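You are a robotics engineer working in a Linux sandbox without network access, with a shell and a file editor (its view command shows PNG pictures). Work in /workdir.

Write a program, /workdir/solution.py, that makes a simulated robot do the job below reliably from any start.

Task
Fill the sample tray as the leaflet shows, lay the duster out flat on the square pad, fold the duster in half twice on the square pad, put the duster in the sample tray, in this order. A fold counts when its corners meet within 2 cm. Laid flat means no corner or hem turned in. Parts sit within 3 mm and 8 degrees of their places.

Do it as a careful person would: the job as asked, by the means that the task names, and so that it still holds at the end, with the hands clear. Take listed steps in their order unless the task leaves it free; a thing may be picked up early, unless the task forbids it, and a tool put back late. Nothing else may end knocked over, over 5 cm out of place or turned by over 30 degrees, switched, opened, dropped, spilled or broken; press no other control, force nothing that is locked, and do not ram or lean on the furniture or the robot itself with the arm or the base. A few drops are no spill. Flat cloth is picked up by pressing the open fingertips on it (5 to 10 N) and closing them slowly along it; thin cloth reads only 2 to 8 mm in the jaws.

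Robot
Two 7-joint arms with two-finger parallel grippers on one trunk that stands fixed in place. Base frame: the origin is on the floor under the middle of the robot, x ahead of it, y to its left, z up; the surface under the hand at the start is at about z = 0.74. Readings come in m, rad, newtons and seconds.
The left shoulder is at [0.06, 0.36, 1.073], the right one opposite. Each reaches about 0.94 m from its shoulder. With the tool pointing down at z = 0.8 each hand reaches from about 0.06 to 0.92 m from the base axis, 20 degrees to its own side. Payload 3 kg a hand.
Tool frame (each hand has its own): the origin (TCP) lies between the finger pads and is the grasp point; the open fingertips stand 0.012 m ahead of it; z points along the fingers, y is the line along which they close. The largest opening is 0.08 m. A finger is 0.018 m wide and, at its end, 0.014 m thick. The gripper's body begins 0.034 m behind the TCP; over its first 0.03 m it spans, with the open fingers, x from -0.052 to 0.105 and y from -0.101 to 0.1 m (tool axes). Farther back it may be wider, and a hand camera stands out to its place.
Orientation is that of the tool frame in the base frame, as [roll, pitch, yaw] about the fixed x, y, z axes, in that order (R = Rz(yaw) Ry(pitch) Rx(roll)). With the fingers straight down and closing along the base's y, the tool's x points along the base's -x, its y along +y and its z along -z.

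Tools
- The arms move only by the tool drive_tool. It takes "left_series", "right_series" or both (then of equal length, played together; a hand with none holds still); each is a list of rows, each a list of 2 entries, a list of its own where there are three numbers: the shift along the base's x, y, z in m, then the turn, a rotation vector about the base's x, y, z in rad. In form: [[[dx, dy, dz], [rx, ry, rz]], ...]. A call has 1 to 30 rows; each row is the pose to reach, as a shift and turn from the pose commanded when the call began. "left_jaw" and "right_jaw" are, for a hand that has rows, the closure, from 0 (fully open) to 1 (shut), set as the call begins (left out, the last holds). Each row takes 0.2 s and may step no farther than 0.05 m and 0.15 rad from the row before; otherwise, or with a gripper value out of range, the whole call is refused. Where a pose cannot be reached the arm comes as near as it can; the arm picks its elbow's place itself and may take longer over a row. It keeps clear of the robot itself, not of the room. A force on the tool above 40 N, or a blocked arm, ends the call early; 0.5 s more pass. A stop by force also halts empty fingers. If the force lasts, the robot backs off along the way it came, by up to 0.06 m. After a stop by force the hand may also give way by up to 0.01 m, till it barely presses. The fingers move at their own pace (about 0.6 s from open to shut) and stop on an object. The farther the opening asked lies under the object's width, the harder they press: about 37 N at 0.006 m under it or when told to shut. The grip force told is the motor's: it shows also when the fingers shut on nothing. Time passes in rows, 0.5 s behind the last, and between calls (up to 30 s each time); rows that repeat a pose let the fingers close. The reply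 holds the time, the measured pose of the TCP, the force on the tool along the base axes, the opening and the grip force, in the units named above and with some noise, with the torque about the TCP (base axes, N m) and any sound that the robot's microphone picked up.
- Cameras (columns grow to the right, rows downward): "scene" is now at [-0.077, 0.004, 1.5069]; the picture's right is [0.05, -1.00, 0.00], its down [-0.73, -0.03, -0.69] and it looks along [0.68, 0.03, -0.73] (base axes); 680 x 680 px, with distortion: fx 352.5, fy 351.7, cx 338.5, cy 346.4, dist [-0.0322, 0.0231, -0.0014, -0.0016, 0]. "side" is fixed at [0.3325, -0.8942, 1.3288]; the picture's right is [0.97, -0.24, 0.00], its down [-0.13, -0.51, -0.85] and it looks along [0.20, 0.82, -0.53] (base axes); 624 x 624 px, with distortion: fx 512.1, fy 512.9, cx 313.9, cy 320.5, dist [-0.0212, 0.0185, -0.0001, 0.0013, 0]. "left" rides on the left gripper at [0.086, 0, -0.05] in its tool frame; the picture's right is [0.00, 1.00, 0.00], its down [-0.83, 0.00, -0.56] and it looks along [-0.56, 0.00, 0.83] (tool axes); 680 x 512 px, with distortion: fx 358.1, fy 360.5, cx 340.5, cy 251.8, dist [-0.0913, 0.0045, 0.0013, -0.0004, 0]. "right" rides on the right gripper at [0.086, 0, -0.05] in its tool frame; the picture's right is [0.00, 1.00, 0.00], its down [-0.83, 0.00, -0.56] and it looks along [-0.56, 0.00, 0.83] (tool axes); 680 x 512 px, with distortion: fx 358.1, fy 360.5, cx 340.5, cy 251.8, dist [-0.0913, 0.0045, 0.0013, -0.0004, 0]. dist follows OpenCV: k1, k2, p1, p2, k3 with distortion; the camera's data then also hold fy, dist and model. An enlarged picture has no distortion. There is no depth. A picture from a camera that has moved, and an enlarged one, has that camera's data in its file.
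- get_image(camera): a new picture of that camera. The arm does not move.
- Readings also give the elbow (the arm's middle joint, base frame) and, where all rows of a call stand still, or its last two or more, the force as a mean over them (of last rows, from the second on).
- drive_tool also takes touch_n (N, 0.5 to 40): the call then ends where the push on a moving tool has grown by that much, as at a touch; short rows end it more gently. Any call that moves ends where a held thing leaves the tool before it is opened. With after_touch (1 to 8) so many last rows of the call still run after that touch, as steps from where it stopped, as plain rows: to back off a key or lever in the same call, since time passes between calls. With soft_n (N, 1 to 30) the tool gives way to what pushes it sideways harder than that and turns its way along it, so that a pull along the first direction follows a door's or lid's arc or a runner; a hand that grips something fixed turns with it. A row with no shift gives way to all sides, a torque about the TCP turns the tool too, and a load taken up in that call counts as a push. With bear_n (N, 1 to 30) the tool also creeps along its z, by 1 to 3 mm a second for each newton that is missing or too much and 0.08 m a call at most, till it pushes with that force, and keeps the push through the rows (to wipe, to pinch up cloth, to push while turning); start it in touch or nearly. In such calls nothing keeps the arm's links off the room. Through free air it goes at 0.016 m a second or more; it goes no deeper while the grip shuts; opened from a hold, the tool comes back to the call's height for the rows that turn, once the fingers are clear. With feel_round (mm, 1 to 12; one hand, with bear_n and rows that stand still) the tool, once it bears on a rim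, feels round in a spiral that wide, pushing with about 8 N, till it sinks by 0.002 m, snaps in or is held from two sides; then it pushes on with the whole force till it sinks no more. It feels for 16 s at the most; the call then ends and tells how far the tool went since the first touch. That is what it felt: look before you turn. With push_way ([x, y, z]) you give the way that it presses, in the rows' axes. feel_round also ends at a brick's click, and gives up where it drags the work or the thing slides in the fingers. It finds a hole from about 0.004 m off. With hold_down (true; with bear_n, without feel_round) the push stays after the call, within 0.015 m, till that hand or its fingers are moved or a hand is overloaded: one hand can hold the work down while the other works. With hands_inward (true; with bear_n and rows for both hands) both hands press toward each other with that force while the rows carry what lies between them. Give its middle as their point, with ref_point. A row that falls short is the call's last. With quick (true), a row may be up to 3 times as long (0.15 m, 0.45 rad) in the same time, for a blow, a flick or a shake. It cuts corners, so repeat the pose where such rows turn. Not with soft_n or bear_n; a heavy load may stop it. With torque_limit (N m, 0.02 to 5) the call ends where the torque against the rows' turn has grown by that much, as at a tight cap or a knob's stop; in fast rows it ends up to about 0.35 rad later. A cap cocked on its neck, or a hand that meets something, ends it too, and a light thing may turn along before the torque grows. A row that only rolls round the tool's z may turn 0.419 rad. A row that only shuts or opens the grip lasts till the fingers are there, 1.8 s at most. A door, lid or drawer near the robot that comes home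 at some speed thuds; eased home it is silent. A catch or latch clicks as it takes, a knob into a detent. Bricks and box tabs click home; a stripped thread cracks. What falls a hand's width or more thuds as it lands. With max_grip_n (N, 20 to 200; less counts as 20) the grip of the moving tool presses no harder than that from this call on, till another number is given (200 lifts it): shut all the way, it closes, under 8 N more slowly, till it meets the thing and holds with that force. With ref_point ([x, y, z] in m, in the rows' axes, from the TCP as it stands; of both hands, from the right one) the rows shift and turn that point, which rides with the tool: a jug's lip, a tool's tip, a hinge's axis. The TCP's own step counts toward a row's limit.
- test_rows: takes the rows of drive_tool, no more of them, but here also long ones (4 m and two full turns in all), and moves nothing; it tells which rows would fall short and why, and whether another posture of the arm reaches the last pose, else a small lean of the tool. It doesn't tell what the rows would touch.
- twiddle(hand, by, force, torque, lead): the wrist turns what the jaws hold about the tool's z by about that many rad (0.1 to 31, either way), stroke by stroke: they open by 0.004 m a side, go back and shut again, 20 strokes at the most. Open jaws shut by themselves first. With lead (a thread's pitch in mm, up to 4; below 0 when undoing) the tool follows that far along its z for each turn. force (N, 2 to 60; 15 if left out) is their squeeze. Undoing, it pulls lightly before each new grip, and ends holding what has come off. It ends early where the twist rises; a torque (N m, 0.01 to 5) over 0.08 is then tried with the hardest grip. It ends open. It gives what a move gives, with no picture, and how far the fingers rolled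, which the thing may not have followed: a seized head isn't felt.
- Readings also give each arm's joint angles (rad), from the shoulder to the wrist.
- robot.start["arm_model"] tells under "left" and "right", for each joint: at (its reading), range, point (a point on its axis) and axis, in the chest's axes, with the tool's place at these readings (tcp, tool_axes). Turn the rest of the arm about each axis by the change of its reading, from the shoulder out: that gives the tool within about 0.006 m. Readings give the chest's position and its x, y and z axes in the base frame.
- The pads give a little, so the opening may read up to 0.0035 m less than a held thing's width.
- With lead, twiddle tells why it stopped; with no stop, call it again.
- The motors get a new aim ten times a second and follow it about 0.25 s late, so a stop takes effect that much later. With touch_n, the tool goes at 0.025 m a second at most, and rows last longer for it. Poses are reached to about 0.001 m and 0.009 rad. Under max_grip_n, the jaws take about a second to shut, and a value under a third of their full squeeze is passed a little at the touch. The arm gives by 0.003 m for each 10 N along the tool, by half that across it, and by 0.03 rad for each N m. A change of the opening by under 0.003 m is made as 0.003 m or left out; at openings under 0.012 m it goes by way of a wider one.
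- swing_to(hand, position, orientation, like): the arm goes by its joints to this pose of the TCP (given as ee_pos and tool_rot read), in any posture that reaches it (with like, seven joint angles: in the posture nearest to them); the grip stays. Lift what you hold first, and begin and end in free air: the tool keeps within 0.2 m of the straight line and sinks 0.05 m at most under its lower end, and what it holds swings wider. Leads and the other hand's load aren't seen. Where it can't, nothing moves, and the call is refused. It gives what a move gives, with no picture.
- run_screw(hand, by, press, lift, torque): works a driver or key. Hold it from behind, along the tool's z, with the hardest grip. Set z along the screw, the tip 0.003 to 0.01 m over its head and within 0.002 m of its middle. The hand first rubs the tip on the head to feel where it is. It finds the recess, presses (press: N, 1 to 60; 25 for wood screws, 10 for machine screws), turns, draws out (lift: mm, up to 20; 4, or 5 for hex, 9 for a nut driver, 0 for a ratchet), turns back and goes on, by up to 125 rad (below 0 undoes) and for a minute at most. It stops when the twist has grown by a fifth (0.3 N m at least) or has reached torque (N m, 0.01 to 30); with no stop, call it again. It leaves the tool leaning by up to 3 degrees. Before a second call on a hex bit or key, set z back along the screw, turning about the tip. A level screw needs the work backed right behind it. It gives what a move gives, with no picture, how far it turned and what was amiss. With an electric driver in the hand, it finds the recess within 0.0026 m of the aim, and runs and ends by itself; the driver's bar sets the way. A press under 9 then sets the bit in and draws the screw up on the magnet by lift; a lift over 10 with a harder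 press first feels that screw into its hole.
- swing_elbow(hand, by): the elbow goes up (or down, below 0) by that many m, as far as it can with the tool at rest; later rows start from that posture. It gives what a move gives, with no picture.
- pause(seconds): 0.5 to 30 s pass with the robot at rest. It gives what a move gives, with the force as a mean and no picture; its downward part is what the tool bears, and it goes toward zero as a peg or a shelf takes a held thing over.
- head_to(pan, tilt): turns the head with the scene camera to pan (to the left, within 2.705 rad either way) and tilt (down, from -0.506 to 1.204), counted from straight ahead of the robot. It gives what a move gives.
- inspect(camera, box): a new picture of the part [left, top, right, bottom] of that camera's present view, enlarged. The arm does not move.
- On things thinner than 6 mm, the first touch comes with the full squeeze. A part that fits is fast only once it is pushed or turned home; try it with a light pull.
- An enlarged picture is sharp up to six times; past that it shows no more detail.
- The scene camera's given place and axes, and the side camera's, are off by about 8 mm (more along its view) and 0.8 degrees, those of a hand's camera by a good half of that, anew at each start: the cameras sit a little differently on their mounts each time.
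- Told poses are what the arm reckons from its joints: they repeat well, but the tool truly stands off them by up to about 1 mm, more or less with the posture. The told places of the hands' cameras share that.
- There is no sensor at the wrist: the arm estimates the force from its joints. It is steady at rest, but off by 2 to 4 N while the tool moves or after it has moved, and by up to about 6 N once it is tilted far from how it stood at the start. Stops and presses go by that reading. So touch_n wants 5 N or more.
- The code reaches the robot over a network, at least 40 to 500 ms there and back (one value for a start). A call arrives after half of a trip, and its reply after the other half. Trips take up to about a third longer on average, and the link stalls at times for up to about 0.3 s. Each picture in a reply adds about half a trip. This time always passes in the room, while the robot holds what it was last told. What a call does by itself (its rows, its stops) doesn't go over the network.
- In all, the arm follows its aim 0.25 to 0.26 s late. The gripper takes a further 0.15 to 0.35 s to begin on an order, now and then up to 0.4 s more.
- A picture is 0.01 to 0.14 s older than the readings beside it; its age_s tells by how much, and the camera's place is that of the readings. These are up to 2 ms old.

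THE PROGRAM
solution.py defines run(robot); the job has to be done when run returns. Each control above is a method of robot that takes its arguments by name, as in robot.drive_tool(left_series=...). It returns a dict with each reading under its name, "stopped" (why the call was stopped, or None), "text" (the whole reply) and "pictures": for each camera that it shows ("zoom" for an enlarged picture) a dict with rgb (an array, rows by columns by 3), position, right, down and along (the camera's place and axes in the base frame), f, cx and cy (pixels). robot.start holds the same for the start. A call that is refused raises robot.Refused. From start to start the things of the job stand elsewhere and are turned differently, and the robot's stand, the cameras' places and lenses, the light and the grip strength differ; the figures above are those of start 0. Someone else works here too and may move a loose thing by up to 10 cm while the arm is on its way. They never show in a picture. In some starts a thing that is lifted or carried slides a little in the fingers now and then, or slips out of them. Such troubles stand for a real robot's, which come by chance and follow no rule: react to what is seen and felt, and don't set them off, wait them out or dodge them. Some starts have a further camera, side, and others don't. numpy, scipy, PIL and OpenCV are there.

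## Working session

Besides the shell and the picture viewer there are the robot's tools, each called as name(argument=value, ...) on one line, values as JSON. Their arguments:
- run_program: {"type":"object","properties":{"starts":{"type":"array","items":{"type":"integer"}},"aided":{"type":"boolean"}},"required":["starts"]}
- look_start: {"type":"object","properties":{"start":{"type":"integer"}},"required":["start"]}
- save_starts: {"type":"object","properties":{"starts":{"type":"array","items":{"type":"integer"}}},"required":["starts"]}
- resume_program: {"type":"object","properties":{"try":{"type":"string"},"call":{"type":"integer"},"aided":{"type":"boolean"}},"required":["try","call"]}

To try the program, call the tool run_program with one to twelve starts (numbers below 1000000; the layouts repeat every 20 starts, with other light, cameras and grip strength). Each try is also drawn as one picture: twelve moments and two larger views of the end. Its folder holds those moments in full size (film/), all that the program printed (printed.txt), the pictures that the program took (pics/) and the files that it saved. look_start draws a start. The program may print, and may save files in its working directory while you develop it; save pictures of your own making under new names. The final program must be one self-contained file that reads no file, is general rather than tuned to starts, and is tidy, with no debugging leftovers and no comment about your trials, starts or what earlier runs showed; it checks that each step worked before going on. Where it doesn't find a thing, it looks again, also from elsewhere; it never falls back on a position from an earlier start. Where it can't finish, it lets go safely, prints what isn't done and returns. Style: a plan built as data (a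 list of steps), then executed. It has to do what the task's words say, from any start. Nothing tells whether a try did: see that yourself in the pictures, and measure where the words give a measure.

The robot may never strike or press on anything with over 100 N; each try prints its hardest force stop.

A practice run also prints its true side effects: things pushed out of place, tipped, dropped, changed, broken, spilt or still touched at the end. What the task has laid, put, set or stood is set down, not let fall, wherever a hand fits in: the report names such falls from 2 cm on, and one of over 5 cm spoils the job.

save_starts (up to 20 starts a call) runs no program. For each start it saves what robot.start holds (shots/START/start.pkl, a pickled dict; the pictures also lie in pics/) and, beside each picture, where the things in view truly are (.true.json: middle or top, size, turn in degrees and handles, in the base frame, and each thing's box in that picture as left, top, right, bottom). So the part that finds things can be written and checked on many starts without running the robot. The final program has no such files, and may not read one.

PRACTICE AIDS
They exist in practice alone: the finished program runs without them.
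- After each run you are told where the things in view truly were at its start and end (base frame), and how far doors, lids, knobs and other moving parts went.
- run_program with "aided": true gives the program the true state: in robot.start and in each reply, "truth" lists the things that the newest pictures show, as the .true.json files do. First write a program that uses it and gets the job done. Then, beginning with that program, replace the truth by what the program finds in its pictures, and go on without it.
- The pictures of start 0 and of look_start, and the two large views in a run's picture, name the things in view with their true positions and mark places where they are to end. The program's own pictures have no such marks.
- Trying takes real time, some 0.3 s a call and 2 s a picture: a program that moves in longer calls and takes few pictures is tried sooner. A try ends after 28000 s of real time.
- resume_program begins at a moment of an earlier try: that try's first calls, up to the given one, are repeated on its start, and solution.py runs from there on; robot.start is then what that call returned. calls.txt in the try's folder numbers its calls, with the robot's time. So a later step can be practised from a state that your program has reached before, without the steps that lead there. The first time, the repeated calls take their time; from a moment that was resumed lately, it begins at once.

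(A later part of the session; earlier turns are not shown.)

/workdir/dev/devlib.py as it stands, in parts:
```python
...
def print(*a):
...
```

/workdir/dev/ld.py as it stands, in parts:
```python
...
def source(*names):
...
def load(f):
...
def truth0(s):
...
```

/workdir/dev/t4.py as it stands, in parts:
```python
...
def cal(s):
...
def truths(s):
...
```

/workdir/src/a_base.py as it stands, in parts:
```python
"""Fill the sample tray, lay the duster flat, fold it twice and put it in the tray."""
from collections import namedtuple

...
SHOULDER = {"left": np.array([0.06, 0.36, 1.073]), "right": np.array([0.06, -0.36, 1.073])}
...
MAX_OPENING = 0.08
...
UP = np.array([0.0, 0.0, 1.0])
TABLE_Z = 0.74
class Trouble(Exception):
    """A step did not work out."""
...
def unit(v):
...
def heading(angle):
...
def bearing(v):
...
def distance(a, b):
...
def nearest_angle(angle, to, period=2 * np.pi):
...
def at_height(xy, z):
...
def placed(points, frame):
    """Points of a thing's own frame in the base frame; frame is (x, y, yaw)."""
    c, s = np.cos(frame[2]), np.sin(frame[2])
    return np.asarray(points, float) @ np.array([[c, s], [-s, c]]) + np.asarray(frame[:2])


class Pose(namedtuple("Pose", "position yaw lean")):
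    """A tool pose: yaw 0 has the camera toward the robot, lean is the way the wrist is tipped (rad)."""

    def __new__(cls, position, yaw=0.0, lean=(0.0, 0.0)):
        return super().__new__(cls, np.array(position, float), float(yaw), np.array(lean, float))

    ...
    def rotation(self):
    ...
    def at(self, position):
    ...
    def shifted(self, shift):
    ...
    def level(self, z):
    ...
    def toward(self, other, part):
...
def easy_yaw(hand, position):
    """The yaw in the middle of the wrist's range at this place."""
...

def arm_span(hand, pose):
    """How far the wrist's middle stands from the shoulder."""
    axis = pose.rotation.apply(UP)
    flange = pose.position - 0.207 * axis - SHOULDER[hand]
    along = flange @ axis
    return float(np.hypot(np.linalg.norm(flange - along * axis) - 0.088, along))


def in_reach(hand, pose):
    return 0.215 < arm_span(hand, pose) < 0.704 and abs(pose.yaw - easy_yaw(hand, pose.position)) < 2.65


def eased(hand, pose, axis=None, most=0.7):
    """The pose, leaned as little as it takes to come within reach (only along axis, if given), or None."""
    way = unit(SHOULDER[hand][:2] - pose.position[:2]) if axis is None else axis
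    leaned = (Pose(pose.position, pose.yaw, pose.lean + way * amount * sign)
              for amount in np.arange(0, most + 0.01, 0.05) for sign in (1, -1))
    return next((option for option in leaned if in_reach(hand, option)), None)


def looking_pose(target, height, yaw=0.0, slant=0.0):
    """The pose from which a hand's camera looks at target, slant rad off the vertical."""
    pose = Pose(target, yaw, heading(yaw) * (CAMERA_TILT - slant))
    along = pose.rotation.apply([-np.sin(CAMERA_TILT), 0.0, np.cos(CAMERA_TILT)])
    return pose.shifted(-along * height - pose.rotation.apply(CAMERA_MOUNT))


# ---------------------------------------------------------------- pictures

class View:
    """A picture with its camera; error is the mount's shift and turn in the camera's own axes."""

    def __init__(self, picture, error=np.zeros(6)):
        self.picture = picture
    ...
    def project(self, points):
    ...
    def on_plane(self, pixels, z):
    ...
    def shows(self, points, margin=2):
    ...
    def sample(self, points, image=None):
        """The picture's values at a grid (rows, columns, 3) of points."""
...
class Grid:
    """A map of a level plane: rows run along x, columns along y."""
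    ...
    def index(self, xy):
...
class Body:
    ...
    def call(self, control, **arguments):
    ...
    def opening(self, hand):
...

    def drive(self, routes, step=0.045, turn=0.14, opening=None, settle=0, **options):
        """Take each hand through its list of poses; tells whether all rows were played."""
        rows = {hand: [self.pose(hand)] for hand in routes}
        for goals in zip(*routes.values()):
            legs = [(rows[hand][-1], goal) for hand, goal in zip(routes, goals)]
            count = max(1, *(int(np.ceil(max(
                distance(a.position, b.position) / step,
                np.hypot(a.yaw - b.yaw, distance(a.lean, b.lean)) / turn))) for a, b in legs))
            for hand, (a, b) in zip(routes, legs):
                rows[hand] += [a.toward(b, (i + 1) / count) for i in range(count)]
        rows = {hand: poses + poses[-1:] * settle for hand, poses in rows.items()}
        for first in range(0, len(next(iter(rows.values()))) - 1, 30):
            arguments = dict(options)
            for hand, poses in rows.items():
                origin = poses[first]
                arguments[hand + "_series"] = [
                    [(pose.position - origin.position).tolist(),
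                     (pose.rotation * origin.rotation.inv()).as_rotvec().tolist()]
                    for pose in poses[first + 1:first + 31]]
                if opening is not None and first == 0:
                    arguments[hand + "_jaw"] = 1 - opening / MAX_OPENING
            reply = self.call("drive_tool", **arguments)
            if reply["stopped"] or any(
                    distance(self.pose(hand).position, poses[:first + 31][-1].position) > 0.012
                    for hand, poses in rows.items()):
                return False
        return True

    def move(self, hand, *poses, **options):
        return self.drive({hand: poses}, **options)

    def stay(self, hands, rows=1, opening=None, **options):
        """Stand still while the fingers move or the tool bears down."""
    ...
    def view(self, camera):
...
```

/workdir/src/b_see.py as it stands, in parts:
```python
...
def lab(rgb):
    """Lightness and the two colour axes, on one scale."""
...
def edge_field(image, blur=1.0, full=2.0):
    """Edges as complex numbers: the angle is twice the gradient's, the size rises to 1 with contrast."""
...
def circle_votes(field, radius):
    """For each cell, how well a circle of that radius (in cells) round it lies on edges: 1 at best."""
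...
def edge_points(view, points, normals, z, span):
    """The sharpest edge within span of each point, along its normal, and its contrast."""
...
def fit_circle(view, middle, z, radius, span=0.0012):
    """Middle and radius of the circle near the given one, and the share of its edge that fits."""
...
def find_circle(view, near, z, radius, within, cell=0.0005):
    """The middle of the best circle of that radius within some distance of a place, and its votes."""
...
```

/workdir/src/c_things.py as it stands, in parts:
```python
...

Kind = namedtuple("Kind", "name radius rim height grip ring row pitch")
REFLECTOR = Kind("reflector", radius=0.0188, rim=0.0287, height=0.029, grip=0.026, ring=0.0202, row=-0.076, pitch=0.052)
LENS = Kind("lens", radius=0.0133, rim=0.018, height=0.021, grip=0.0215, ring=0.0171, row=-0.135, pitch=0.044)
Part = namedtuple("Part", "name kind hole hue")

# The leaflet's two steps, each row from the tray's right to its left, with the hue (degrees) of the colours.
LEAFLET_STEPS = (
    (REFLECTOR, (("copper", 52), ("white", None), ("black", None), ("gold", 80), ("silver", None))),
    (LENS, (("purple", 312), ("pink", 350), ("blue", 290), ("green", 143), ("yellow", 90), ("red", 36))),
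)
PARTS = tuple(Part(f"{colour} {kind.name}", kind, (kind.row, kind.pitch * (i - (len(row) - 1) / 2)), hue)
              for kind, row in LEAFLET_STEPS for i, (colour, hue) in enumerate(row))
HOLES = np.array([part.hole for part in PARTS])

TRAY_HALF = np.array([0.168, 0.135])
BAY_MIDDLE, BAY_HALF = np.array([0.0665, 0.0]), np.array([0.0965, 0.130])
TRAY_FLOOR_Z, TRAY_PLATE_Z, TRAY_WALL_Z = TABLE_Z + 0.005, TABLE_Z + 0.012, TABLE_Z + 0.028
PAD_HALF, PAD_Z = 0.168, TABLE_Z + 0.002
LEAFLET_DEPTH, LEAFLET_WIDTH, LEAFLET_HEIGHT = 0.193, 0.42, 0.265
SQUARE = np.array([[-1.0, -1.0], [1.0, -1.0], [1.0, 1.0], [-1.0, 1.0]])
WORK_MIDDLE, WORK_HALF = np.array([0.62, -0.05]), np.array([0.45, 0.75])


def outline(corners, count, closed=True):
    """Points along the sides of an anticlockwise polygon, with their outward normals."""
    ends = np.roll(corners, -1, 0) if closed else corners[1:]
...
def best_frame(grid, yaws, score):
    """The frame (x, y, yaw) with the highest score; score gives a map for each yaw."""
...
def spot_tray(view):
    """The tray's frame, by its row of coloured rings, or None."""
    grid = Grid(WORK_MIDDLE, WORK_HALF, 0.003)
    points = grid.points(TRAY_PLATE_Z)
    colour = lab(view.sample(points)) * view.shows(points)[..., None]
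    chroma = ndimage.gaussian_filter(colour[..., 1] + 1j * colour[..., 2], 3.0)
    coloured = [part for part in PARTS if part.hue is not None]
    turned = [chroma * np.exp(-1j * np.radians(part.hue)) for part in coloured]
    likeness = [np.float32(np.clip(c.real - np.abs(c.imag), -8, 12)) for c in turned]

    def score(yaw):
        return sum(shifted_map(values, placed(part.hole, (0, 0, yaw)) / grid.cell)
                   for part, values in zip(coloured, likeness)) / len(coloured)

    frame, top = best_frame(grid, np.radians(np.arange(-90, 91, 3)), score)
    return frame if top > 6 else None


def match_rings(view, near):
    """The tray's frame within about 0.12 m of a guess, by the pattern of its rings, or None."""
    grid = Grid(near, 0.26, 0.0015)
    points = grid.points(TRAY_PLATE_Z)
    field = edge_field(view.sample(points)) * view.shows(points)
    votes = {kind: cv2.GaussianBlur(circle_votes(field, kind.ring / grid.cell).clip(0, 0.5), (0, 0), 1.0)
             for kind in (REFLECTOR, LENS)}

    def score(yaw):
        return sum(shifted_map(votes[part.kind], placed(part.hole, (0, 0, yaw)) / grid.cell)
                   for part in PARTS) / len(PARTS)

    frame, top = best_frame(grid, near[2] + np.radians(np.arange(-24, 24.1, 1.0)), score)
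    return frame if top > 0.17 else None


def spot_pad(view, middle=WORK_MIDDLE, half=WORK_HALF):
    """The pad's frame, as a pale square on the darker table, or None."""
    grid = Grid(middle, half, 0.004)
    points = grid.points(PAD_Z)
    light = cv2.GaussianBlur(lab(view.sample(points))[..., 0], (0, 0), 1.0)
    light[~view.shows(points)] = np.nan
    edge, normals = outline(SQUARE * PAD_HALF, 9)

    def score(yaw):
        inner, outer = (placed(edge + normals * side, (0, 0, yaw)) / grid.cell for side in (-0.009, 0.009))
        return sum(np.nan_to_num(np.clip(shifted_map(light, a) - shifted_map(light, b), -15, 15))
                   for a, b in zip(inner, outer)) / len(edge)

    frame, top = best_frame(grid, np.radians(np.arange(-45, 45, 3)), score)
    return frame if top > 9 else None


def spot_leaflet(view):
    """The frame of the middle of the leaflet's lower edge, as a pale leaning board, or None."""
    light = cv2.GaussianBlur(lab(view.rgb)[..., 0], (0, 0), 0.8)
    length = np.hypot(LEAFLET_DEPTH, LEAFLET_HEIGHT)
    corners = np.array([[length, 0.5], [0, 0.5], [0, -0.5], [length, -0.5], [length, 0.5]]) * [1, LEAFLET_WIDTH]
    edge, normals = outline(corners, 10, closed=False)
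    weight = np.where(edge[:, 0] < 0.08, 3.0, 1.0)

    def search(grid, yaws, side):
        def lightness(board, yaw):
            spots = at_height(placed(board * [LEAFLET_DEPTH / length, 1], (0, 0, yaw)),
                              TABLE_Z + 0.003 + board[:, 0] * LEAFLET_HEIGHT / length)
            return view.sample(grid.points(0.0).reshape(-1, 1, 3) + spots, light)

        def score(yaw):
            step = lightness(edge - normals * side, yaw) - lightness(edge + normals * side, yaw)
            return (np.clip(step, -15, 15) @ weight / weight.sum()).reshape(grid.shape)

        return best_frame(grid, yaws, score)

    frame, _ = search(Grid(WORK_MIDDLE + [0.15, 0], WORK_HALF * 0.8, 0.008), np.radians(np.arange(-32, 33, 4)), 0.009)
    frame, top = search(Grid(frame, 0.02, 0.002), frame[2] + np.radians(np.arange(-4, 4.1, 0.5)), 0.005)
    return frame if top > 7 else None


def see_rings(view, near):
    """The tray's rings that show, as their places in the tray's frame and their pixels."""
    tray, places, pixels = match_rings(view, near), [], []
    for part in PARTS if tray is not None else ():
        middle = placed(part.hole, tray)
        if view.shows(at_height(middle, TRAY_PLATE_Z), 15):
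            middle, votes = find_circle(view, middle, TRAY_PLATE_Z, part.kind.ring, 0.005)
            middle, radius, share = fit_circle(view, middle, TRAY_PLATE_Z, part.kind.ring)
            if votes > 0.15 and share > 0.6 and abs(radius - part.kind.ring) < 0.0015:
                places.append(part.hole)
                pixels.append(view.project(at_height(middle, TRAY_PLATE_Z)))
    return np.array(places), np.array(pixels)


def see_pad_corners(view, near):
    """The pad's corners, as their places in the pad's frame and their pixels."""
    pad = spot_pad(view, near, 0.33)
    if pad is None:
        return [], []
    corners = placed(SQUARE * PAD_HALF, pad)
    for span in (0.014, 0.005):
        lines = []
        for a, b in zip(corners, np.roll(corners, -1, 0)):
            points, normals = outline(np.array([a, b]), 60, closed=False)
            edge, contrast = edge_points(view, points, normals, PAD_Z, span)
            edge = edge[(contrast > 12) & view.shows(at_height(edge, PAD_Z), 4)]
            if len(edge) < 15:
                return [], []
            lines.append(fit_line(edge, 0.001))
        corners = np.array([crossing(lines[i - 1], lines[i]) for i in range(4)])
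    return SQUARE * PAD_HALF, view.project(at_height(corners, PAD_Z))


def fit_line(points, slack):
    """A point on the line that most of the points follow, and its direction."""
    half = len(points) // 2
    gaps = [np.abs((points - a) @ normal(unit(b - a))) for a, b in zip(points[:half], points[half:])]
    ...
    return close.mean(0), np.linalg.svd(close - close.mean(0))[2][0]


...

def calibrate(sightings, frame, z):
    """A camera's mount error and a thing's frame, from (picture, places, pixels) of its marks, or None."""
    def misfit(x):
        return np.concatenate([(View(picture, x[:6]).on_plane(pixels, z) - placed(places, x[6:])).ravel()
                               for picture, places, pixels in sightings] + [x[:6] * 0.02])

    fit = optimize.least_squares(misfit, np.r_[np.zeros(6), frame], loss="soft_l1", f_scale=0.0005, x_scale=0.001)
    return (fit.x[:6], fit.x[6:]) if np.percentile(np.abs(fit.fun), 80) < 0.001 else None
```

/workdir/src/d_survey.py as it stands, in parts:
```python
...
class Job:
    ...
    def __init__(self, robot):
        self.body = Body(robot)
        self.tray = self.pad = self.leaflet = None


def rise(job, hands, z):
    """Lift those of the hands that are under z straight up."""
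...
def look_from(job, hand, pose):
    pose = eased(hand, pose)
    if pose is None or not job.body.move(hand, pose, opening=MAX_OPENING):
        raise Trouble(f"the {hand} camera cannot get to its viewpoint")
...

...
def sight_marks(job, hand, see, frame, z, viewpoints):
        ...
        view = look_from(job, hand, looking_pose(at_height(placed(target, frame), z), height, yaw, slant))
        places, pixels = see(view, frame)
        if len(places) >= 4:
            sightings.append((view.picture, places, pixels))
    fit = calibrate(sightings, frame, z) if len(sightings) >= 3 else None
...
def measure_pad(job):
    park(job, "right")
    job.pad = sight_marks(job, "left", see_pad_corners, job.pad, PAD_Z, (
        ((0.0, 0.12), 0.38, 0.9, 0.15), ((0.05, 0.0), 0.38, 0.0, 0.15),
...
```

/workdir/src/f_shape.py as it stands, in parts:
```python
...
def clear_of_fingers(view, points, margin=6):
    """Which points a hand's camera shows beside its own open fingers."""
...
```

View /workdir/view/a.png

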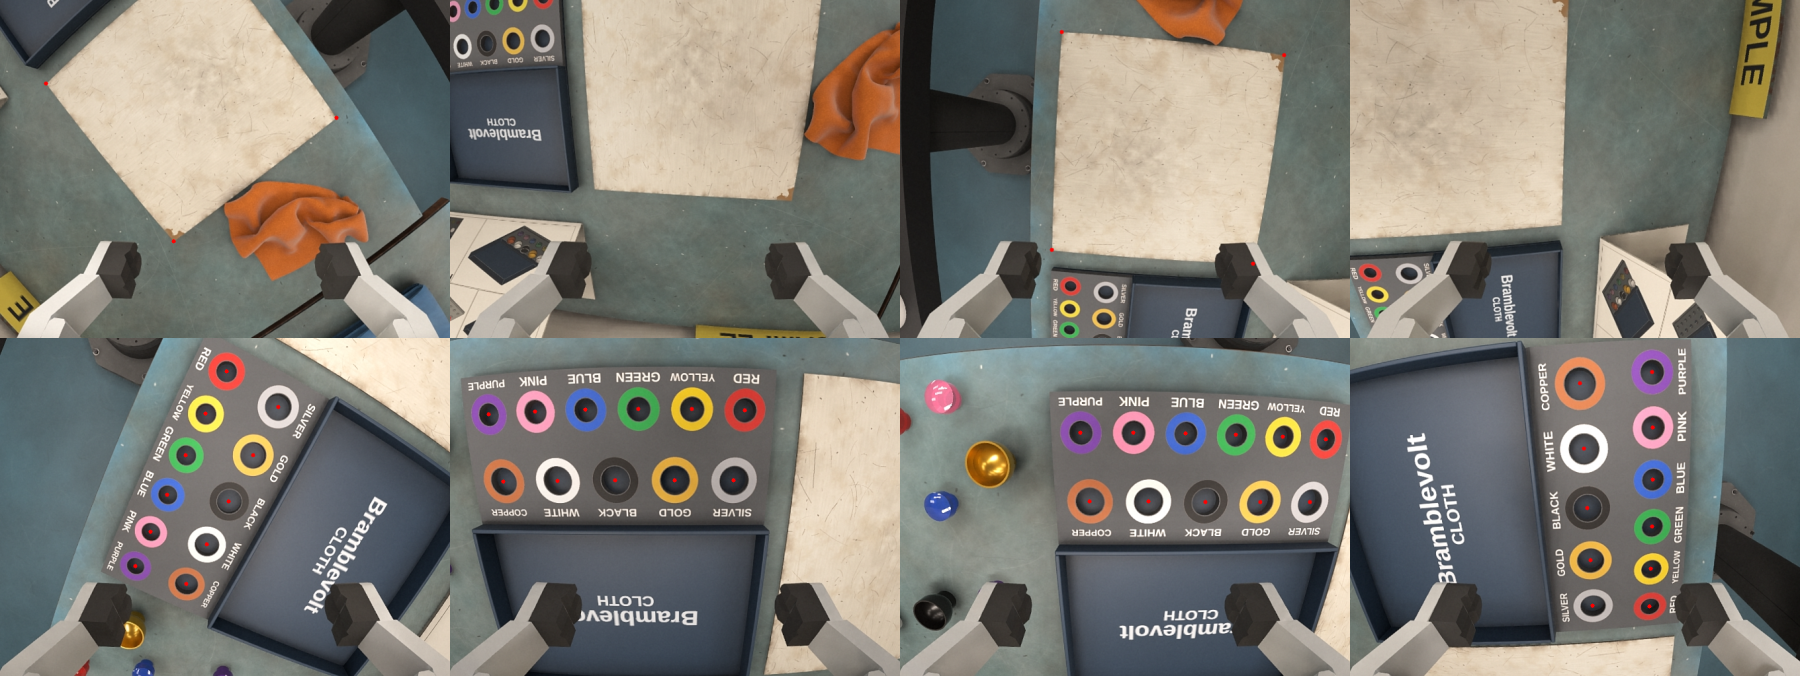

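```bash
cd /workdir; python - <<'E'
import re
p='src/a_base.py'; s=open(p).read()
s=s.replace('''    return np.asarray(points, float) @ np.array([[c, s], [-s, c]]) + np.asarray(frame[:2])

''','''    return np.asarray(points, float) @ np.array([[c, s], [-s, c]]) + np.asarray(frame[:2])


def within(frame, points):
    """Points of the base frame in a thing's own frame."""
    return placed(np.asarray(points)[..., :2] - frame[:2], (0, 0, -frame[2]))

''')
a=s.index('def arm_span'); b=s.index('def looking_pose')
s=s[:a]+'''def arm_span(hand, pose):
    """How far the wrist's middle stands from the shoulder."""
    tilt = np.linalg.norm(pose.lean)
    axis = np.array([*(pose.lean * np.sinc(tilt / np.pi)), np.cos(tilt)])
    flange = pose.position + 0.207 * axis - SHOULDER[hand]
    along = flange @ axis
    return float(np.hypot(np.linalg.norm(flange - along * axis) - 0.088, along))


def in_reach(hand, pose):
    return 0.215 < arm_span(hand, pose) < 0.704 and abs(pose.yaw - easy_yaw(hand, pose.position)) < 2.65


def eased(hand, pose, axis=None, most=0.8):
    """The pose, leaned as little as it takes to come within reach (only along axis, if given), or None."""
    way = unit(SHOULDER[hand][:2] - pose.position[:2]) if axis is None else axis
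    leaned = (Pose(pose.position, pose.yaw, pose.lean + way * amount * sign)
              for amount in np.arange(0, most + 0.01, 0.02) for sign in (1, -1))
    return next((option for option in leaned if in_reach(hand, option)), None)


def in_steps(stations, step, turn):
    """Stations (each with a pose for every moving hand), with others put between them to keep the steps small."""
    rows = stations[:1]
    for goals in stations[1:]:
        legs = list(zip(rows[-1], goals))
        count = max(1, *(int(np.ceil(max(distance(a.position, b.position) / step,
                                         np.hypot(a.yaw - b.yaw, distance(a.lean, b.lean)) / turn))) for a, b in legs))
        rows += [[a.toward(b, (i + 1) / count) for a, b in legs] for i in range(count)]
    return rows


'''+s[b:]
a=s.index('    def drive(self'); b=s.index('    def move(self')
s=s[:a]+'''    def drive(self, routes, step=0.045, opening=None, settle=0, **options):
        """Take each hand through its list of poses, leaned where the reach asks for it; tells whether it got there."""
        hands = list(routes)
        start = [self.pose(hand) for hand in hands]
        rows = [[eased(hand, pose) or pose for hand, pose in zip(hands, row)]
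                for row in in_steps([start, *zip(*routes.values())], step, 0.12)[1:]]
        rows = in_steps([start] + rows + rows[-1:] * settle, 0.049, 0.128)
        for first in range(0, len(rows) - 1, 30):
            part, arguments = rows[first + 1:first + 31], dict(options)
            for hand, origin, poses in zip(hands, rows[first], zip(*part)):
                arguments[hand + "_series"] = [[(pose.position - origin.position).tolist(),
                                                (pose.rotation * origin.rotation.inv()).as_rotvec().tolist()]
                                               for pose in poses]
                if opening is not None and first == 0:
                    arguments[hand + "_jaw"] = 1 - opening / MAX_OPENING
            stopped = self.call("drive_tool", **arguments)["stopped"]
            if stopped or any(distance(self.pose(hand).position, goal.position) > 0.012
                              for hand, goal in zip(hands, part[-1])):
                return False
        return True

'''+s[b:]
open(p,'w').write(s)

p='src/c_things.py'; s=open(p).read()
a=s.index('Kind = '); b=s.index('HOLES = ')
s=s[:a]+'''Kind = namedtuple("Kind", "name radius rim height grip ring row pitch")
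REFLECTOR = Kind("reflector", radius=0.0188, rim=0.0287, height=0.029, grip=0.026, ring=0.0202, row=-0.076, pitch=0.052)
LENS = Kind("lens", radius=0.0134, rim=0.018, height=0.021, grip=0.0205, ring=0.0171, row=-0.135, pitch=0.044)
KINDS = (REFLECTOR, LENS)
Part = namedtuple("Part", "name kind hole colour")

# The leaflet's steps after the bare tray, each row from the tray's right to its left.
LEAFLET_STEPS = (
    (REFLECTOR, ("copper", "white", "black", "gold", "silver")),
    (LENS, ("purple", "pink", "blue", "green", "yellow", "red")),
)
HUES = {"copper": 50, "gold": 77, "purple": 312, "pink": 355, "blue": 290, "green": 144, "yellow": 90, "red": 34}
PARTS = tuple(Part(f"{colour} {kind.name}", kind, (kind.row, kind.pitch * (i - (len(row) - 1) / 2)), colour)
              for kind, row in LEAFLET_STEPS for i, colour in enumerate(row))
'''+s[b:]
s=s.replace('HOLES = np.array([part.hole for part in PARTS])\n','')
s=s.replace("[part for part in PARTS if part.hue is not None]","[part for part in PARTS if part.colour in HUES]").replace("np.radians(part.hue)","np.radians(HUES[part.colour])").replace("for kind in (REFLECTOR, LENS)}","for kind in KINDS}")
a=s.index('def spot_leaflet'); b=s.index('def see_rings')
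s=s[:a]+'''def spot_leaflet(view, middle=WORK_MIDDLE + [0.15, 0], half=WORK_HALF * 0.8, high=1.0):
    """The frame of the middle of the leaflet's lower edge, as a pale leaning board (its lower share high), or None."""
    light = cv2.GaussianBlur(lab(view.rgb)[..., 0], (0, 0), 0.8)
    length = np.hypot(LEAFLET_DEPTH, LEAFLET_HEIGHT)
    corners = np.array([[high, 0.5], [0, 0.5], [0, -0.5], [high, -0.5], [high, 0.5]]) * [length, LEAFLET_WIDTH]
    edge, normals = outline(corners if high == 1 else corners[:4], 10, closed=False)
    weight = np.where(edge[:, 0] < 0.08, 3.0, 1.0)

    def search(grid, yaws, side):
        def lightness(board, yaw):
            spots = at_height(placed(board * [LEAFLET_DEPTH / length, 1], (0, 0, yaw)),
                              TABLE_Z + 0.003 + board[:, 0] * LEAFLET_HEIGHT / length)
            return view.sample(grid.points(0.0).reshape(-1, 1, 3) + spots, light)

        def score(yaw):
            step = lightness(edge - normals * side, yaw) - lightness(edge + normals * side, yaw)
            return (np.clip(step, -15, 15) @ weight / weight.sum()).reshape(grid.shape)

        return best_frame(grid, yaws, score)

    frame, _ = search(Grid(middle, half, 0.008), np.radians(np.arange(-32, 33, 4)), 0.009)
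    frame, top = search(Grid(frame, 0.02, 0.002), frame[2] + np.radians(np.arange(-4, 4.1, 0.5)), 0.005)
    return frame if top > 7 else None


'''+s[b:]
a=s.index('def see_rings'); b=s.index('def fit_line')
s=s[:a]+'''def see_rings(view, near):
    """The tray's rings that show, as marks."""
    tray, marks = match_rings(view, near), []
    for part in PARTS if tray is not None else ():
        middle = placed(part.hole, tray)
        if view.shows(at_height(middle, TRAY_PLATE_Z), 15):
            middle, votes = find_circle(view, middle, TRAY_PLATE_Z, part.kind.ring, 0.005)
            middle, radius, share = fit_circle(view, middle, TRAY_PLATE_Z, part.kind.ring)
            if votes > 0.15 and share > 0.6 and abs(radius - part.kind.ring) < 0.0015:
                marks.append(Mark(view.project(at_height(middle, TRAY_PLATE_Z)), part.hole, (1, 1)))
    return marks


def see_pad_edges(view, near):
    """The ends of those of the pad's edges that show, as marks."""
    pad, marks = spot_pad(view, near, 0.12, least=6), []
    for i in range(4) if pad is not None else ():
        side = SQUARE[[i - 1, i]] * PAD_HALF
        points, normals = outline(placed(side, pad), 60, closed=False)
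        for span in (0.014, 0.005):
            edge, contrast = edge_points(view, points, normals, PAD_Z, span)
            edge = edge[(contrast > 12) & view.shows(at_height(edge, PAD_Z), 15)]
            if len(edge) < 20:
                break
            middle, along = fit_line(edge, 0.001)
            points = middle + np.outer((edge - middle) @ along, along)
            normals = normals[:len(points)]
        else:
            marks += [Mark(view.project(at_height(end, PAD_Z)), side[0], side[0] == side[1]) for end in points[[0, -1]]]
    return marks


'''+s[b:]
s=s.replace("def spot_pad(view, middle=WORK_MIDDLE, half=WORK_HALF):","def spot_pad(view, middle=WORK_MIDDLE, half=WORK_HALF, least=9):").replace("return frame if top > 9 else None","return frame if top > least else None")
s=s.replace('''WORK_MIDDLE, WORK_HALF = np.array([0.62, -0.05]), np.array([0.45, 0.75])
''','''WORK_MIDDLE, WORK_HALF = np.array([0.62, -0.05]), np.array([0.45, 0.75])

# A pixel, the place in a thing's frame that it shows, and which of that place's two coordinates are known.
Mark = namedtuple("Mark", "pixel place known")
''')
a=s.index('def calibrate')
s=s[:a]+'''def calibrate(sightings, frame, z):
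    """A camera's mount error and a thing's frame, from pictures with their marks, or None."""
    sightings = [(picture, Mark(*map(np.array, zip(*marks)))) for picture, marks in sightings]

    def misfit(x):
        return np.concatenate([
            (within(x[6:], View(picture, x[:6]).on_plane(marks.pixel, z)) - marks.place)[marks.known > 0]
            for picture, marks in sightings] + [x[:6] * 0.02])

    fit = optimize.least_squares(misfit, np.r_[np.zeros(6), frame], loss="soft_l1", f_scale=0.0005, x_scale=0.001)
    return (fit.x[:6], fit.x[6:]) if np.percentile(np.abs(fit.fun), 80) < 0.0013 else None

'''
open(p,'w').write(s)

p='src/d_survey.py'; s=open(p).read()
s=s.replace('''        places, pixels = see(view, frame)
        if len(places) >= 4:
            sightings.append((view.picture, places, pixels))''','''        marks = see(view, frame)
        if len(marks) >= 4:
            sightings.append((view.picture, marks))''').replace('see_pad_corners','see_pad_edges')
s=s.replace('''    pose = eased(hand, pose)
    if pose is None or not job.body.move''','''    if not job.body.move''')
s=s.replace("        self.tray = self.pad = self.leaflet = None\n","        self.tray = self.pad = self.leaflet = None\n        self.loose = {}\n        self.seated = set()\n")
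open(p,'w').write(s)
E
cd dev; python - <<'E'
from t4 import *
np.set_printoptions(precision=2)
for s in (11,8,10,3,0,5,6,7):
  T=truth0(s)
  for see,ns,fr,z in ((see_pad_edges,(16,18,20,22),np.array([*T['square pad']['top'][:2],0]),PAD_Z),(see_rings,(7,9,11,13),np.array([*T['sample tray']['centre'][:2],0]),TRAY_PLATE_Z)):
    sight=[]
    for n in ns:
        p=load(f'/workdir/runs/007_start{s}/p{n:03d}.pkl'); m=see(View(p),fr+[0.03,-0.02,0.02])
        sight.append((p,m))
    x=calibrate([a for a in sight if len(a[1])>=4],fr,z); print(s,see.__name__,[len(a[1]) for a in sight],x and (x[0]*1000,(x[1]-fr)*1000))
E
```

```text
11 see_pad_edges [0, 0, 0, 0] (array([0., 0., 0., 0., 0., 0.]), array([0., 0., 0.]))
11 see_rings [11, 11, 11, 11] (array([ -2.43,  -0.32,   8.36, -11.45,  10.79,  -0.56]), array([-1.21, -1.53, -0.33]))
8 see_pad_edges [0, 0, 0, 0] (array([0., 0., 0., 0., 0., 0.]), array([0., 0., 0.]))
8 see_rings [11, 11, 11, 11] (array([ 2.62,  3.26, -5.18,  2.37,  0.81,  8.82]), array([-0.82,  0.9 ,  1.1 ]))
10 see_pad_edges [0, 0, 0, 0] (array([0., 0., 0., 0., 0., 0.]), array([0., 0., 0.]))
10 see_rings [11, 11, 11, 11] (array([ 0.43,  1.36,  0.04,  5.02,  6.85, -4.43]), array([-0.74, -0.43, -0.81]))
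3 see_pad_edges [0, 0, 0, 0] (array([0., 0., 0., 0., 0., 0.]), array([0., 0., 0.]))
3 see_rings [11, 11, 11, 11] (array([ 5.83, -0.08, -3.42, -0.28,  7.06, -1.72]), array([ 0.67, -1.42, -1.11]))
0 see_pad_edges [0, 0, 0, 0] (array([0., 0., 0., 0., 0., 0.]), array([0., 0., 0.]))
0 see_rings [11, 11, 11, 11] (array([  2.76,   0.09,   5.15, -10.15,  -1.67,  -0.  ]), array([1.01, 0.25, 1.21]))
5 see_pad_edges [0, 0, 0, 0] (array([0., 0., 0., 0., 0., 0.]), array([0., 0., 0.]))
5 see_rings [11, 11, 11, 11] (array([-0.55,  1.55,  0.5 , -2.3 ,  0.47, -9.73]), array([-0.42, -1.55, -0.63]))
6 see_pad_edges [0, 0, 0, 0] (array([0., 0., 0., 0., 0., 0.]), array([0., 0., 0.]))
6 see_rings [11, 11, 10, 11] (array([-3.72, -0.71,  1.34,  1.55, -0.74,  2.56]), array([ 1.06,  0.49, -1.1 ]))
7 see_pad_edges [0, 0, 0, 0] (array([0., 0., 0., 0., 0., 0.]), array([0., 0., 0.]))
7 see_rings [11, 11, 11, 11] (array([-2.69,  3.09,  9.97,  2.08,  0.89,  2.28]), array([ 0.69, -0.67,  0.99]))
```

```bash
cd /workdir; sed -i 's/spot_pad(view, near, 0.12, least=6)/spot_pad(view, near, 0.33, least=6)/' src/c_things.py
cat > src/e_parts.py <<'E'
# ---------------------------------------------------------------- seeing the parts

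def colour_at(view, place, z, radii):
    """Colour samples on circles round a place."""
    spokes = heading(np.linspace(0, 2 * np.pi, 24, endpoint=False)).T
    return lab(view.sample(at_height(place + np.asarray(radii)[:, None, None] * spokes, z))).reshape(-1, 3)


def colour_name(samples, kind):
    """The colour of a part of this kind that the samples show, or None."""
    light, *tint = np.median(samples, 0)
    if np.hypot(*tint) > 20:
        off = {part.colour: abs(nearest_angle(np.degrees(bearing(tint)) - HUES[part.colour], 0, 360))
               for part in PARTS if part.kind == kind and part.colour in HUES}
        return min(off, key=off.get) if min(off.values()) < 16 else None
    if kind == LENS or np.hypot(*tint) > 15:
        return None
    if light < 24:
        return "black"
    return "silver" if np.percentile(samples[:, 0], 92) - np.percentile(samples[:, 0], 20) > 0.28 * light else "white"


def see_parts(view, middle, half, floor=TABLE_Z, cell=0.001):
    """The upright parts in a view, each with its place and votes."""
    grid, found = Grid(middle, half, cell), []
    for kind in KINDS:
        z = floor + kind.rim
        points = grid.points(z)
        votes = circle_votes(edge_field(view.sample(points)) * view.shows(points), kind.radius / cell)
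        for index in np.argwhere((votes > 0.55) & (votes == ndimage.maximum_filter(votes, 21))):
            place = grid.place(index)
            colour = colour_name(colour_at(view, place, z, kind.radius * 0.75 * np.sqrt(np.linspace(0, 1, 8))), kind)
            found += [(part, place, votes[tuple(index)]) for part in PARTS if (part.kind, part.colour) == (kind, colour)]
    return [(part, place, votes) for part, place, votes in found
            if not any(distance(place, there) < 0.02 and more > votes for _, there, more in found)]


def see_loose_parts(job, view, middle, half):
    """The parts that stand on the table, each with its place and votes."""
    return [(part, place, votes) for part, place, votes in see_parts(view, middle, half)
            if part not in job.seated and box_gap(job.tray, TRAY_HALF, place) > 0.005
            and leaflet_gap(job, at_height(place, TABLE_Z)) > 0]


def find_parts(job, wanted):
    """Look over the table round the tray till the wanted parts are found; the leaflet is measured on the way."""
    best = {}
    for count, (spot, height, slant) in enumerate((
            ((-0.09, -0.28), 0.30, 0.2), ((0.12, -0.29), 0.30, 0.3), ((0.25, -0.05), 0.33, 0.5),
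            ((0.28, -0.36), 0.33, 0.5), ((-0.1, -0.45), 0.35, 0.2), ((0.0, -0.22), 0.25, 0.4),
            ((0.2, -0.18), 0.25, 0.4), ((-0.1, 0.0), 0.35, 0.2), ((0.0, 0.25), 0.35, 0.2))):
        if count >= 3 and all(part in best for part in wanted):
            break
        target = placed(spot, job.tray)
        pose = looking_pose(at_height(target, TABLE_Z), height, 0.0, slant)
        if not travel(job, pose, opening=MAX_OPENING):
            continue
        view = job.body.view("right")
        if count == 2:
            frame = spot_leaflet(view, job.leaflet, 0.16, high=0.4)
            job.leaflet = job.leaflet if frame is None else frame
        for part, place, votes in see_loose_parts(job, view, target, 0.3):
            score = votes - distance(place, view.position[:2])
            if score > best.get(part, (-9,))[0] and clear_of_fingers(view, at_height(place, TABLE_Z), 20):
                best[part] = score, place
    job.loose = {part: place for part, (_, place) in best.items()}


# ---------------------------------------------------------------- room for the hand

def box_gap(frame, half, points):
    """How far points lie outside a rectangle."""
    return (np.abs(within(frame, points)) - half).max(-1)


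def leaflet_gap(job, points):
    """How far points lie off the leaflet and its stand."""
    deep, side = np.moveaxis(within(job.leaflet, points), -1, 0)
    before = ((points[..., 2] - TABLE_Z) * LEAFLET_DEPTH - deep * LEAFLET_HEIGHT) / np.hypot(LEAFLET_DEPTH, LEAFLET_HEIGHT)
    return np.maximum(before, np.abs(side) - LEAFLET_WIDTH / 2)


def hand_points(opening):
    """Points on the fingers and on the gripper's body, in the tool's frame."""
    fingers = [(x, side * (opening / 2 + share * thick), z)
               for z, thick in ((0.012, 0.014), (0.0, 0.014), (-0.008, 0.016), (-0.02, 0.021))
               for x in (-0.009, 0.0, 0.009) for side in (-1, 1) for share in (0, 1)]
    body = [(x, y, z) for z in (-0.034, -0.1) for x in np.linspace(-0.052, 0.105, 9) for y in np.linspace(-0.1, 0.1, 9)]
    return np.array(fingers + body)


def clearance(job, pose, opening, handled):
    """The least gap between the hand and the table, the tray, the leaflet and the parts it does not handle."""
    points = pose.position + pose.rotation.apply(hand_points(opening))
    z = points[:, 2]
    standing = [(place, part.kind, TABLE_Z) for part, place in job.loose.items() if part != handled]
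    standing += [(placed(part.hole, job.tray), part.kind, TRAY_FLOOR_Z) for part in job.seated]
    bay = (*placed(BAY_MIDDLE, job.tray), job.tray[2])
    gaps = [z - TABLE_Z, leaflet_gap(job, points) - 0.01,
            np.maximum(box_gap(job.tray, TRAY_HALF, points), z - TRAY_PLATE_Z + 0.004),
            np.maximum(box_gap(np.array(bay), BAY_HALF + 0.005, points), z - TRAY_WALL_Z)]
    gaps += [np.maximum(np.linalg.norm(points[:, :2] - place, axis=1) - kind.radius, z - floor - kind.height)
             for place, kind, floor in standing]
    return float(np.min(gaps))


def grip_opening(kind):
    return 2 * kind.radius + 0.012


def grip_pose(job, part, place, tilts=np.arange(-0.8, 0.81, 0.05)):
    """The roomiest and most upright pose in reach for holding a part that stands at place, or None."""
    options = []
    for yaw, tilt in product(np.pi / 2 + np.radians(np.arange(-180, 181, 15)), tilts):
        pose = Pose(at_height(place, TABLE_Z + part.kind.grip), yaw, heading(yaw) * tilt)
        if in_reach("right", pose) and in_reach("right", pose.shifted(UP * LIFT)):
            options.append((0.012 * abs(tilt) + 0.001 * abs(yaw - np.pi / 2), pose))
    best = (0.0, None)
    for cost, pose in sorted(options, key=lambda option: option[0]):
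        if ROOMY - cost + 1 < best[0]:
            break
        gap = min(clearance(job, pose, grip_opening(part.kind), part), ROOMY)
        if gap > 0.0005 and gap - cost + 1 > best[0]:
            best = gap - cost + 1, pose
    return best[1]


def off_leaflet(job, pose):
    """The pose, drawn back from the leaflet far enough for the hand to turn."""
    deep, side = within(job.leaflet, pose.position)
    room = 0.17 - max(pose.position[2] - TABLE_Z, 0.06) * LEAFLET_DEPTH / LEAFLET_HEIGHT
    if deep < -room or abs(side) > LEAFLET_WIDTH / 2 + 0.17:
        return []
    return [pose.shifted(at_height(heading(job.leaflet[2]) * -(deep + room), 0.0))]


def travel(job, goal, **options):
    """Take the right hand to a pose above the things, round the leaflet."""
    start = job.body.pose("right")
    return job.body.move("right", *off_leaflet(job, start), *off_leaflet(job, goal), goal, **options)


# ---------------------------------------------------------------- filling the tray

LIFT = 0.043
ROOMY = 0.005
Hold = namedtuple("Hold", "tilt rim")


def tilt_of(pose):
    return float(pose.lean @ heading(pose.yaw))


def holds_part(job, part):
    return abs(job.body.opening("right") - 2 * part.kind.radius) < 0.006


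def aim_at_part(job, part):
    """Hover over a loose part; gives the pose to grip it in, as seen from there."""
    kind = part.kind
    for _ in range(5):
        if part not in job.loose:
            find_parts(job, [part])
        pose = grip_pose(job, part, job.loose[part]) if part in job.loose else None
        if pose is None:
            raise Trouble("it is out of reach" if part in job.loose else "it is not in sight")
        above = kind.rim + LIFT + TABLE_Z - TRAY_PLATE_Z
        rise(job, ["right"], TABLE_Z + 0.08)
        if not travel(job, pose.shifted(UP * above), opening=MAX_OPENING):
            raise Trouble("the hand cannot get over it")
        view = job.body.view("right")
        del job.loose[part]
        for seen, place, _ in see_loose_parts(job, view, pose.position, 0.13):
            if seen == part or seen in job.loose and distance(place, job.loose[seen]) > 0.01:
                job.loose[seen] = place
        if part in job.loose and distance(job.loose[part], pose.position[:2]) < 0.008:
            place, _ = find_circle(view, job.loose[part], TABLE_Z + kind.rim, kind.radius, 0.002, 0.0002)
            pose = pose.at(at_height(place, pose.position[2]))
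            if clearance(job, pose, grip_opening(kind), part) > 0:
                return pose
    raise Trouble("it does not stay where it was seen")


def pick(job, part):
    """Grip a loose part and lift it over the others."""
    body, pose = job.body, aim_at_part(job, part)
    body.move("right", pose.shifted(UP * 0.045), pose.shifted(UP * 0.028), opening=grip_opening(part.kind), step=0.012)
    del job.loose[part]
    if not body.move("right", pose, touch_n=7):
        raise Trouble("something is in the fingers' way")
    body.stay(["right"], opening=0.0)
    if not holds_part(job, part):
        raise Trouble("the fingers missed it")
    body.move("right", pose.shifted(UP * LIFT), step=0.02)
    return pose


def release(job, part):
    """Open the fingers a little and draw them off the part."""
    job.body.stay(["right"], opening=2 * part.kind.radius + 0.007)
    job.body.move("right", job.body.pose("right").shifted(UP * LIFT), step=0.02)


def set_down(job, part, tilt):
    """Stand the held part on the table, on the nearest free spot where an upright hand can take it again."""
    here = job.body.pose("right").position[:2]
    spots = Grid(placed((0.0, -0.27), job.tray), np.array([0.12, 0.09]), 0.02).points(0.0).reshape(-1, 3)[:, :2]
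    for spot in sorted(spots, key=lambda spot: distance(spot, here)):
        free = all(distance(spot, place) > 0.06 for place in job.loose.values())
        pose = free and 0.35 < distance(spot, SHOULDER["right"][:2]) < 0.75 and grip_pose(job, part, spot, [tilt])
        if pose and travel(job, pose.shifted(UP * LIFT)):
            job.body.move("right", pose.shifted(UP * -0.002), touch_n=5)
            release(job, part)
            job.loose[part] = spot
            return
    raise Trouble("there is no room to set it down")


def seating_pose(job, part, place, tilt):
    """The pose in which the held part sits in its hole, with the fingers across the rows; None if there is none."""
    for yaw in job.tray[2] + np.array([np.pi / 2, -np.pi / 2]):
        pose = Pose(at_height(place, TRAY_FLOOR_Z + part.kind.grip), yaw, heading(yaw) * tilt)
        if in_reach("right", pose) and in_reach("right", pose.shifted(UP * LIFT)) and abs(tilt) < 0.26:
            return pose
    return None


def aim_at_hole(job, part, tilt):
    """Carry the part over its hole; gives the pose to seat it in, as seen from there."""
    for _ in range(3):
        pose = seating_pose(job, part, placed(part.hole, job.tray), tilt)
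        if pose is None or not travel(job, pose.level(TABLE_Z + part.kind.grip + LIFT)):
            raise Trouble("the hand cannot get over its hole")
        if not holds_part(job, part):
            raise Trouble("it slipped from the fingers")
        view = job.body.view("right")
        place, votes = find_circle(view, pose.position[:2], TRAY_PLATE_Z, part.kind.ring, 0.006, 0.0002)
        print('  RING', part.name, (place - pose.position[:2]) * 1000, votes)
        if votes > 0.5:
            return pose.at(at_height(place, pose.position[2]))
        raise Trouble("its ring is not in sight")


def insert(job, part, pose):
    body = job.body
    body.move("right", pose.shifted(UP * 0.025), pose.shifted(UP * 0.014), step=0.012)
    body.move("right", pose.shifted(UP * -0.002), touch_n=6, step=0.003)
    print('  DEPTH', part.name, (body.pose("right").position - pose.position) * 1000)
    if body.pose("right").position[2] > pose.position[2] + 0.003:
        body.stay(["right"], 3, bear_n=6, feel_round=5)
        print('  FELT', part.name, (body.pose("right").position - pose.position) * 1000)
    release(job, part)


def sits(job, part, view):
    hole = placed(part.hole, job.tray)
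    place, votes = find_circle(view, hole, TRAY_FLOOR_Z + part.kind.rim, part.kind.radius, 0.008, 0.0004)
    print('  SITS', part.name, (place - hole) * 1000, votes)
    return votes > 0.5 and distance(place, hole) < 0.003


def seat_part(job, part):
    tilt = tilt_of(pick(job, part))
    if seating_pose(job, part, placed(part.hole, job.tray), tilt) is None:
        set_down(job, part, tilt)
        tilt = tilt_of(pick(job, part))
    insert(job, part, aim_at_hole(job, part, tilt))
    if not sits(job, part, job.body.view("right")):
        raise Trouble("it does not sit in its hole")
    job.seated.add(part)


E
sed -i 's/^from collections import namedtuple/from collections import namedtuple\nfrom itertools import product/' src/a_base.py
cd dev; cat > t7.py <<'E'
from t4 import *
import time
g=source(); globals().update(g)
np.set_printoptions(precision=2)
for s in (11,8,10,3):
    T=truth0(s); fr=np.array([*T['square pad']['top'][:2],0]); sight=[]
    for n in (16,18,20,22):
        p=load(f'/workdir/runs/007_start{s}/p{n:03d}.pkl'); m=see_pad_edges(View(p),fr+[0.03,-0.02,0.02])
        sight.append((p,m))
    x=calibrate([a for a in sight if len(a[1])>=4],fr,PAD_Z); print(s,[len(a[1]) for a in sight],x and (x[0]*1000,(x[1]-fr)*1000))
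class J: pass
for s in S:
    T=truths(s); job=J(); job.tray=cal(s)[1]; job.seated=set()
    job.leaflet=spot_leaflet(View(load(f'/workdir/runs/005_start{s}/p003.pkl')))
    for n in (14,16):
        v=View(load(f'/workdir/runs/005_start{s}/p{n:03d}.pkl'),cal(s)[0]); t=time.time()
        F=see_loose_parts(job,v,placed((0,-0.28),job.tray),0.35)
        print(s,n,len(F),round(time.time()-t,2),[(p.name,c,round(float(vo),2)) for p,c,vo in F if distance(c,T[p.name])>0.006], 'missed',[p.name for p in PARTS if p not in [f[0] for f in F] and clear_of_fingers(v,at_height(T[p.name],0.76),25)])
for s in range(20):
    T=truths(s); job=J(); job.tray=np.array([*truth0(s)['sample tray']['centre'][:2],0]); job.seated=set()
    st=pickle.load(open(f'/workdir/shots/{s}/start.pkl','rb')); job.leaflet=spot_leaflet(View(st['pictures']['scene']))
    job.loose={p:T[p.name] for p in PARTS}; out=[]; t=time.time()
    for p in PARTS:
        q=grip_pose(job,p,job.loose[p])
        out.append('NONE' if q is None else f"{np.degrees(q.yaw):.0f}/{tilt_of(q):.2f}/{clearance(job,q,grip_opening(p.kind),p)*1000:.0f}"+('' if seating_pose(job,p,placed(p.hole,job.tray),tilt_of(q)) else 'R'))
        del job.loose[p]; job.seated.add(p)
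    print(s,round(time.time()-t,1),*out)
E
python t7.py
```

```text
11 [8, 6, 8, 0] (array([-1.02, -1.31, -0.69,  8.96,  1.72, -4.92]), array([-0.38,  1.03, -2.64]))
8 [8, 8, 8, 8] (array([ -0.24,  -1.97,  -2.95,  -1.41,  -6.72, -15.51]), array([-0.12,  1.08,  1.4 ]))
10 [8, 8, 8, 8] (array([-0.1 ,  4.51, -2.57,  0.28,  1.05, -5.4 ]), array([-1.26,  1.62,  5.05]))
3 [8, 8, 8, 8] (array([-0.14, -1.78, -2.9 , -2.92, -3.09, -1.08]), array([0.25, 0.52, 2.11]))
0 14 9 0.27 [] missed []
0 16 6 0.26 [] missed []
3 14 10 0.28 [] missed []
3 16 8 0.26 [] missed []
5 14 9 0.28 [] missed []
5 16 10 0.27 [] missed []
7 14 10 0.27 [] missed []
7 16 8 0.27 [] missed []
9 14 11 0.28 [] missed []
9 16 9 0.27 [] missed []
11 14 11 0.26 [('copper reflector', array([ 0.77, -0.71]), 0.88)] missed []
11 16 6 0.26 [] missed []
13 14 10 0.27 [] missed []
13 16 8 0.27 [] missed []
18 14 10 0.3 [] missed []
18 16 8 0.27 [] missed []
0 0.3 90/0.00/14 90/0.00/14 90/0.00/14 90/0.00/14 90/0.00/14 90/0.00/8 90/0.00/8 90/0.00/8 90/0.00/8 90/0.00/8 90/0.00/8
1 0.4 90/0.00/14 90/0.00/14 30/0.00/12 60/0.10/13 90/0.00/9 90/0.00/8 90/0.00/8 90/0.00/8 0/0.00/8 90/0.00/8 90/0.00/8
2 0.3 90/0.00/14 90/0.00/14 90/0.00/14 90/0.00/14 90/0.00/14 45/0.00/8 90/0.00/8 90/0.00/8 90/0.00/8 90/0.00/8 90/0.00/8
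3 0.3 90/0.00/14 90/0.00/14 180/0.80/3R 90/0.00/14 60/0.00/5 90/0.00/8 90/0.00/8 90/0.00/8 90/0.00/8 90/0.00/8 90/0.00/8
4 0.6 90/0.05/14 90/0.00/14 90/0.00/8 90/0.00/14 90/0.00/13 NONE 90/0.00/8 90/0.00/8 30/-0.20/6 90/0.00/8 90/0.00/8
5 0.4 90/0.00/12 90/0.00/14 90/0.00/14 75/0.00/14 90/0.00/13 90/0.00/8R 150/-0.25/6R 90/0.00/8 90/0.00/7 90/0.00/8 90/0.00/8
6 0.4 90/0.00/14 90/0.00/10 90/0.00/14 90/0.00/14 90/0.00/14 90/0.00/8 90/0.00/8 90/0.00/8 90/0.00/8 90/0.00/8 90/-0.05/8
7 0.4 90/0.00/14 90/0.00/14 90/0.00/14 90/0.00/14 75/0.00/7 90/0.00/8 90/0.00/8 60/-0.25/5 90/0.00/8 90/0.00/8 90/0.00/8
8 0.4 90/0.00/14 90/0.00/14 90/0.00/6 90/0.00/14 90/0.00/14 90/0.00/8 90/0.00/8 90/0.00/8 15/0.00/8 105/0.05/8 90/0.00/8
9 0.4 90/0.00/14 90/0.00/14 90/0.00/14 90/0.00/9 90/0.00/14 90/0.00/8 90/0.00/8 90/0.00/8 90/0.00/8 90/0.00/8 90/0.00/8
10 0.4 90/0.00/14 90/0.00/14 90/0.00/14 90/0.00/14 90/0.00/14 90/0.00/8R 90/0.00/5R 90/0.00/8R 90/0.00/8 135/-0.15/7 90/0.00/8
11 0.3 90/0.05/14 90/0.00/14 90/0.00/7 90/0.00/14 90/0.00/14 90/0.00/8 90/0.00/8 90/0.00/8 90/0.00/8 90/0.00/8 90/0.00/8
12 0.4 90/0.00/11 90/0.00/14 15/0.00/13 105/-0.05/14 90/0.00/14 30/0.00/5 90/0.00/8 90/0.00/8 90/0.00/8 90/0.00/8 90/0.00/8
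13 0.5 90/0.00/12 90/0.00/13 90/0.00/14 90/0.00/14 90/0.00/14 NONE 90/0.00/8 90/0.00/8 90/0.00/8 15/0.00/8 90/0.00/8
14 0.4 90/0.00/14 90/0.00/14 90/0.00/14 90/0.00/14 90/0.00/14 90/0.00/8 90/0.00/8 90/0.00/8 90/0.00/8 90/0.00/8 90/0.00/8
15 0.3 90/0.00/14 75/0.00/14 90/0.00/14 120/-0.05/14 150/-0.30/6R 90/0.00/8R 30/0.00/8R 90/0.00/8 90/0.00/8 165/-0.25/7 90/0.00/8
16 0.4 15/0.00/5 90/0.00/14 90/0.00/14 90/0.00/14 90/0.00/14 90/0.00/8 90/0.00/8 90/0.00/8 90/0.00/8 15/0.00/6 90/0.00/8
17 0.4 90/0.00/14 90/0.00/14 90/0.00/13 90/0.00/14 90/0.00/14 90/0.00/6 90/0.00/8 90/0.00/8 90/0.00/8 90/0.00/7 90/0.00/8
18 0.4 90/0.00/14 90/0.00/14 105/0.05/14 90/0.00/14 90/0.00/10 90/0.00/8 90/0.00/8 90/0.00/8 90/0.00/8 90/0.00/8 90/0.00/8
19 0.4 75/-0.10/5 90/0.00/14 90/0.00/14 90/0.00/14 120/0.00/12 90/0.00/8 90/0.00/8 90/0.00/8 90/0.00/8 90/0.00/8 90/0.00/8
```

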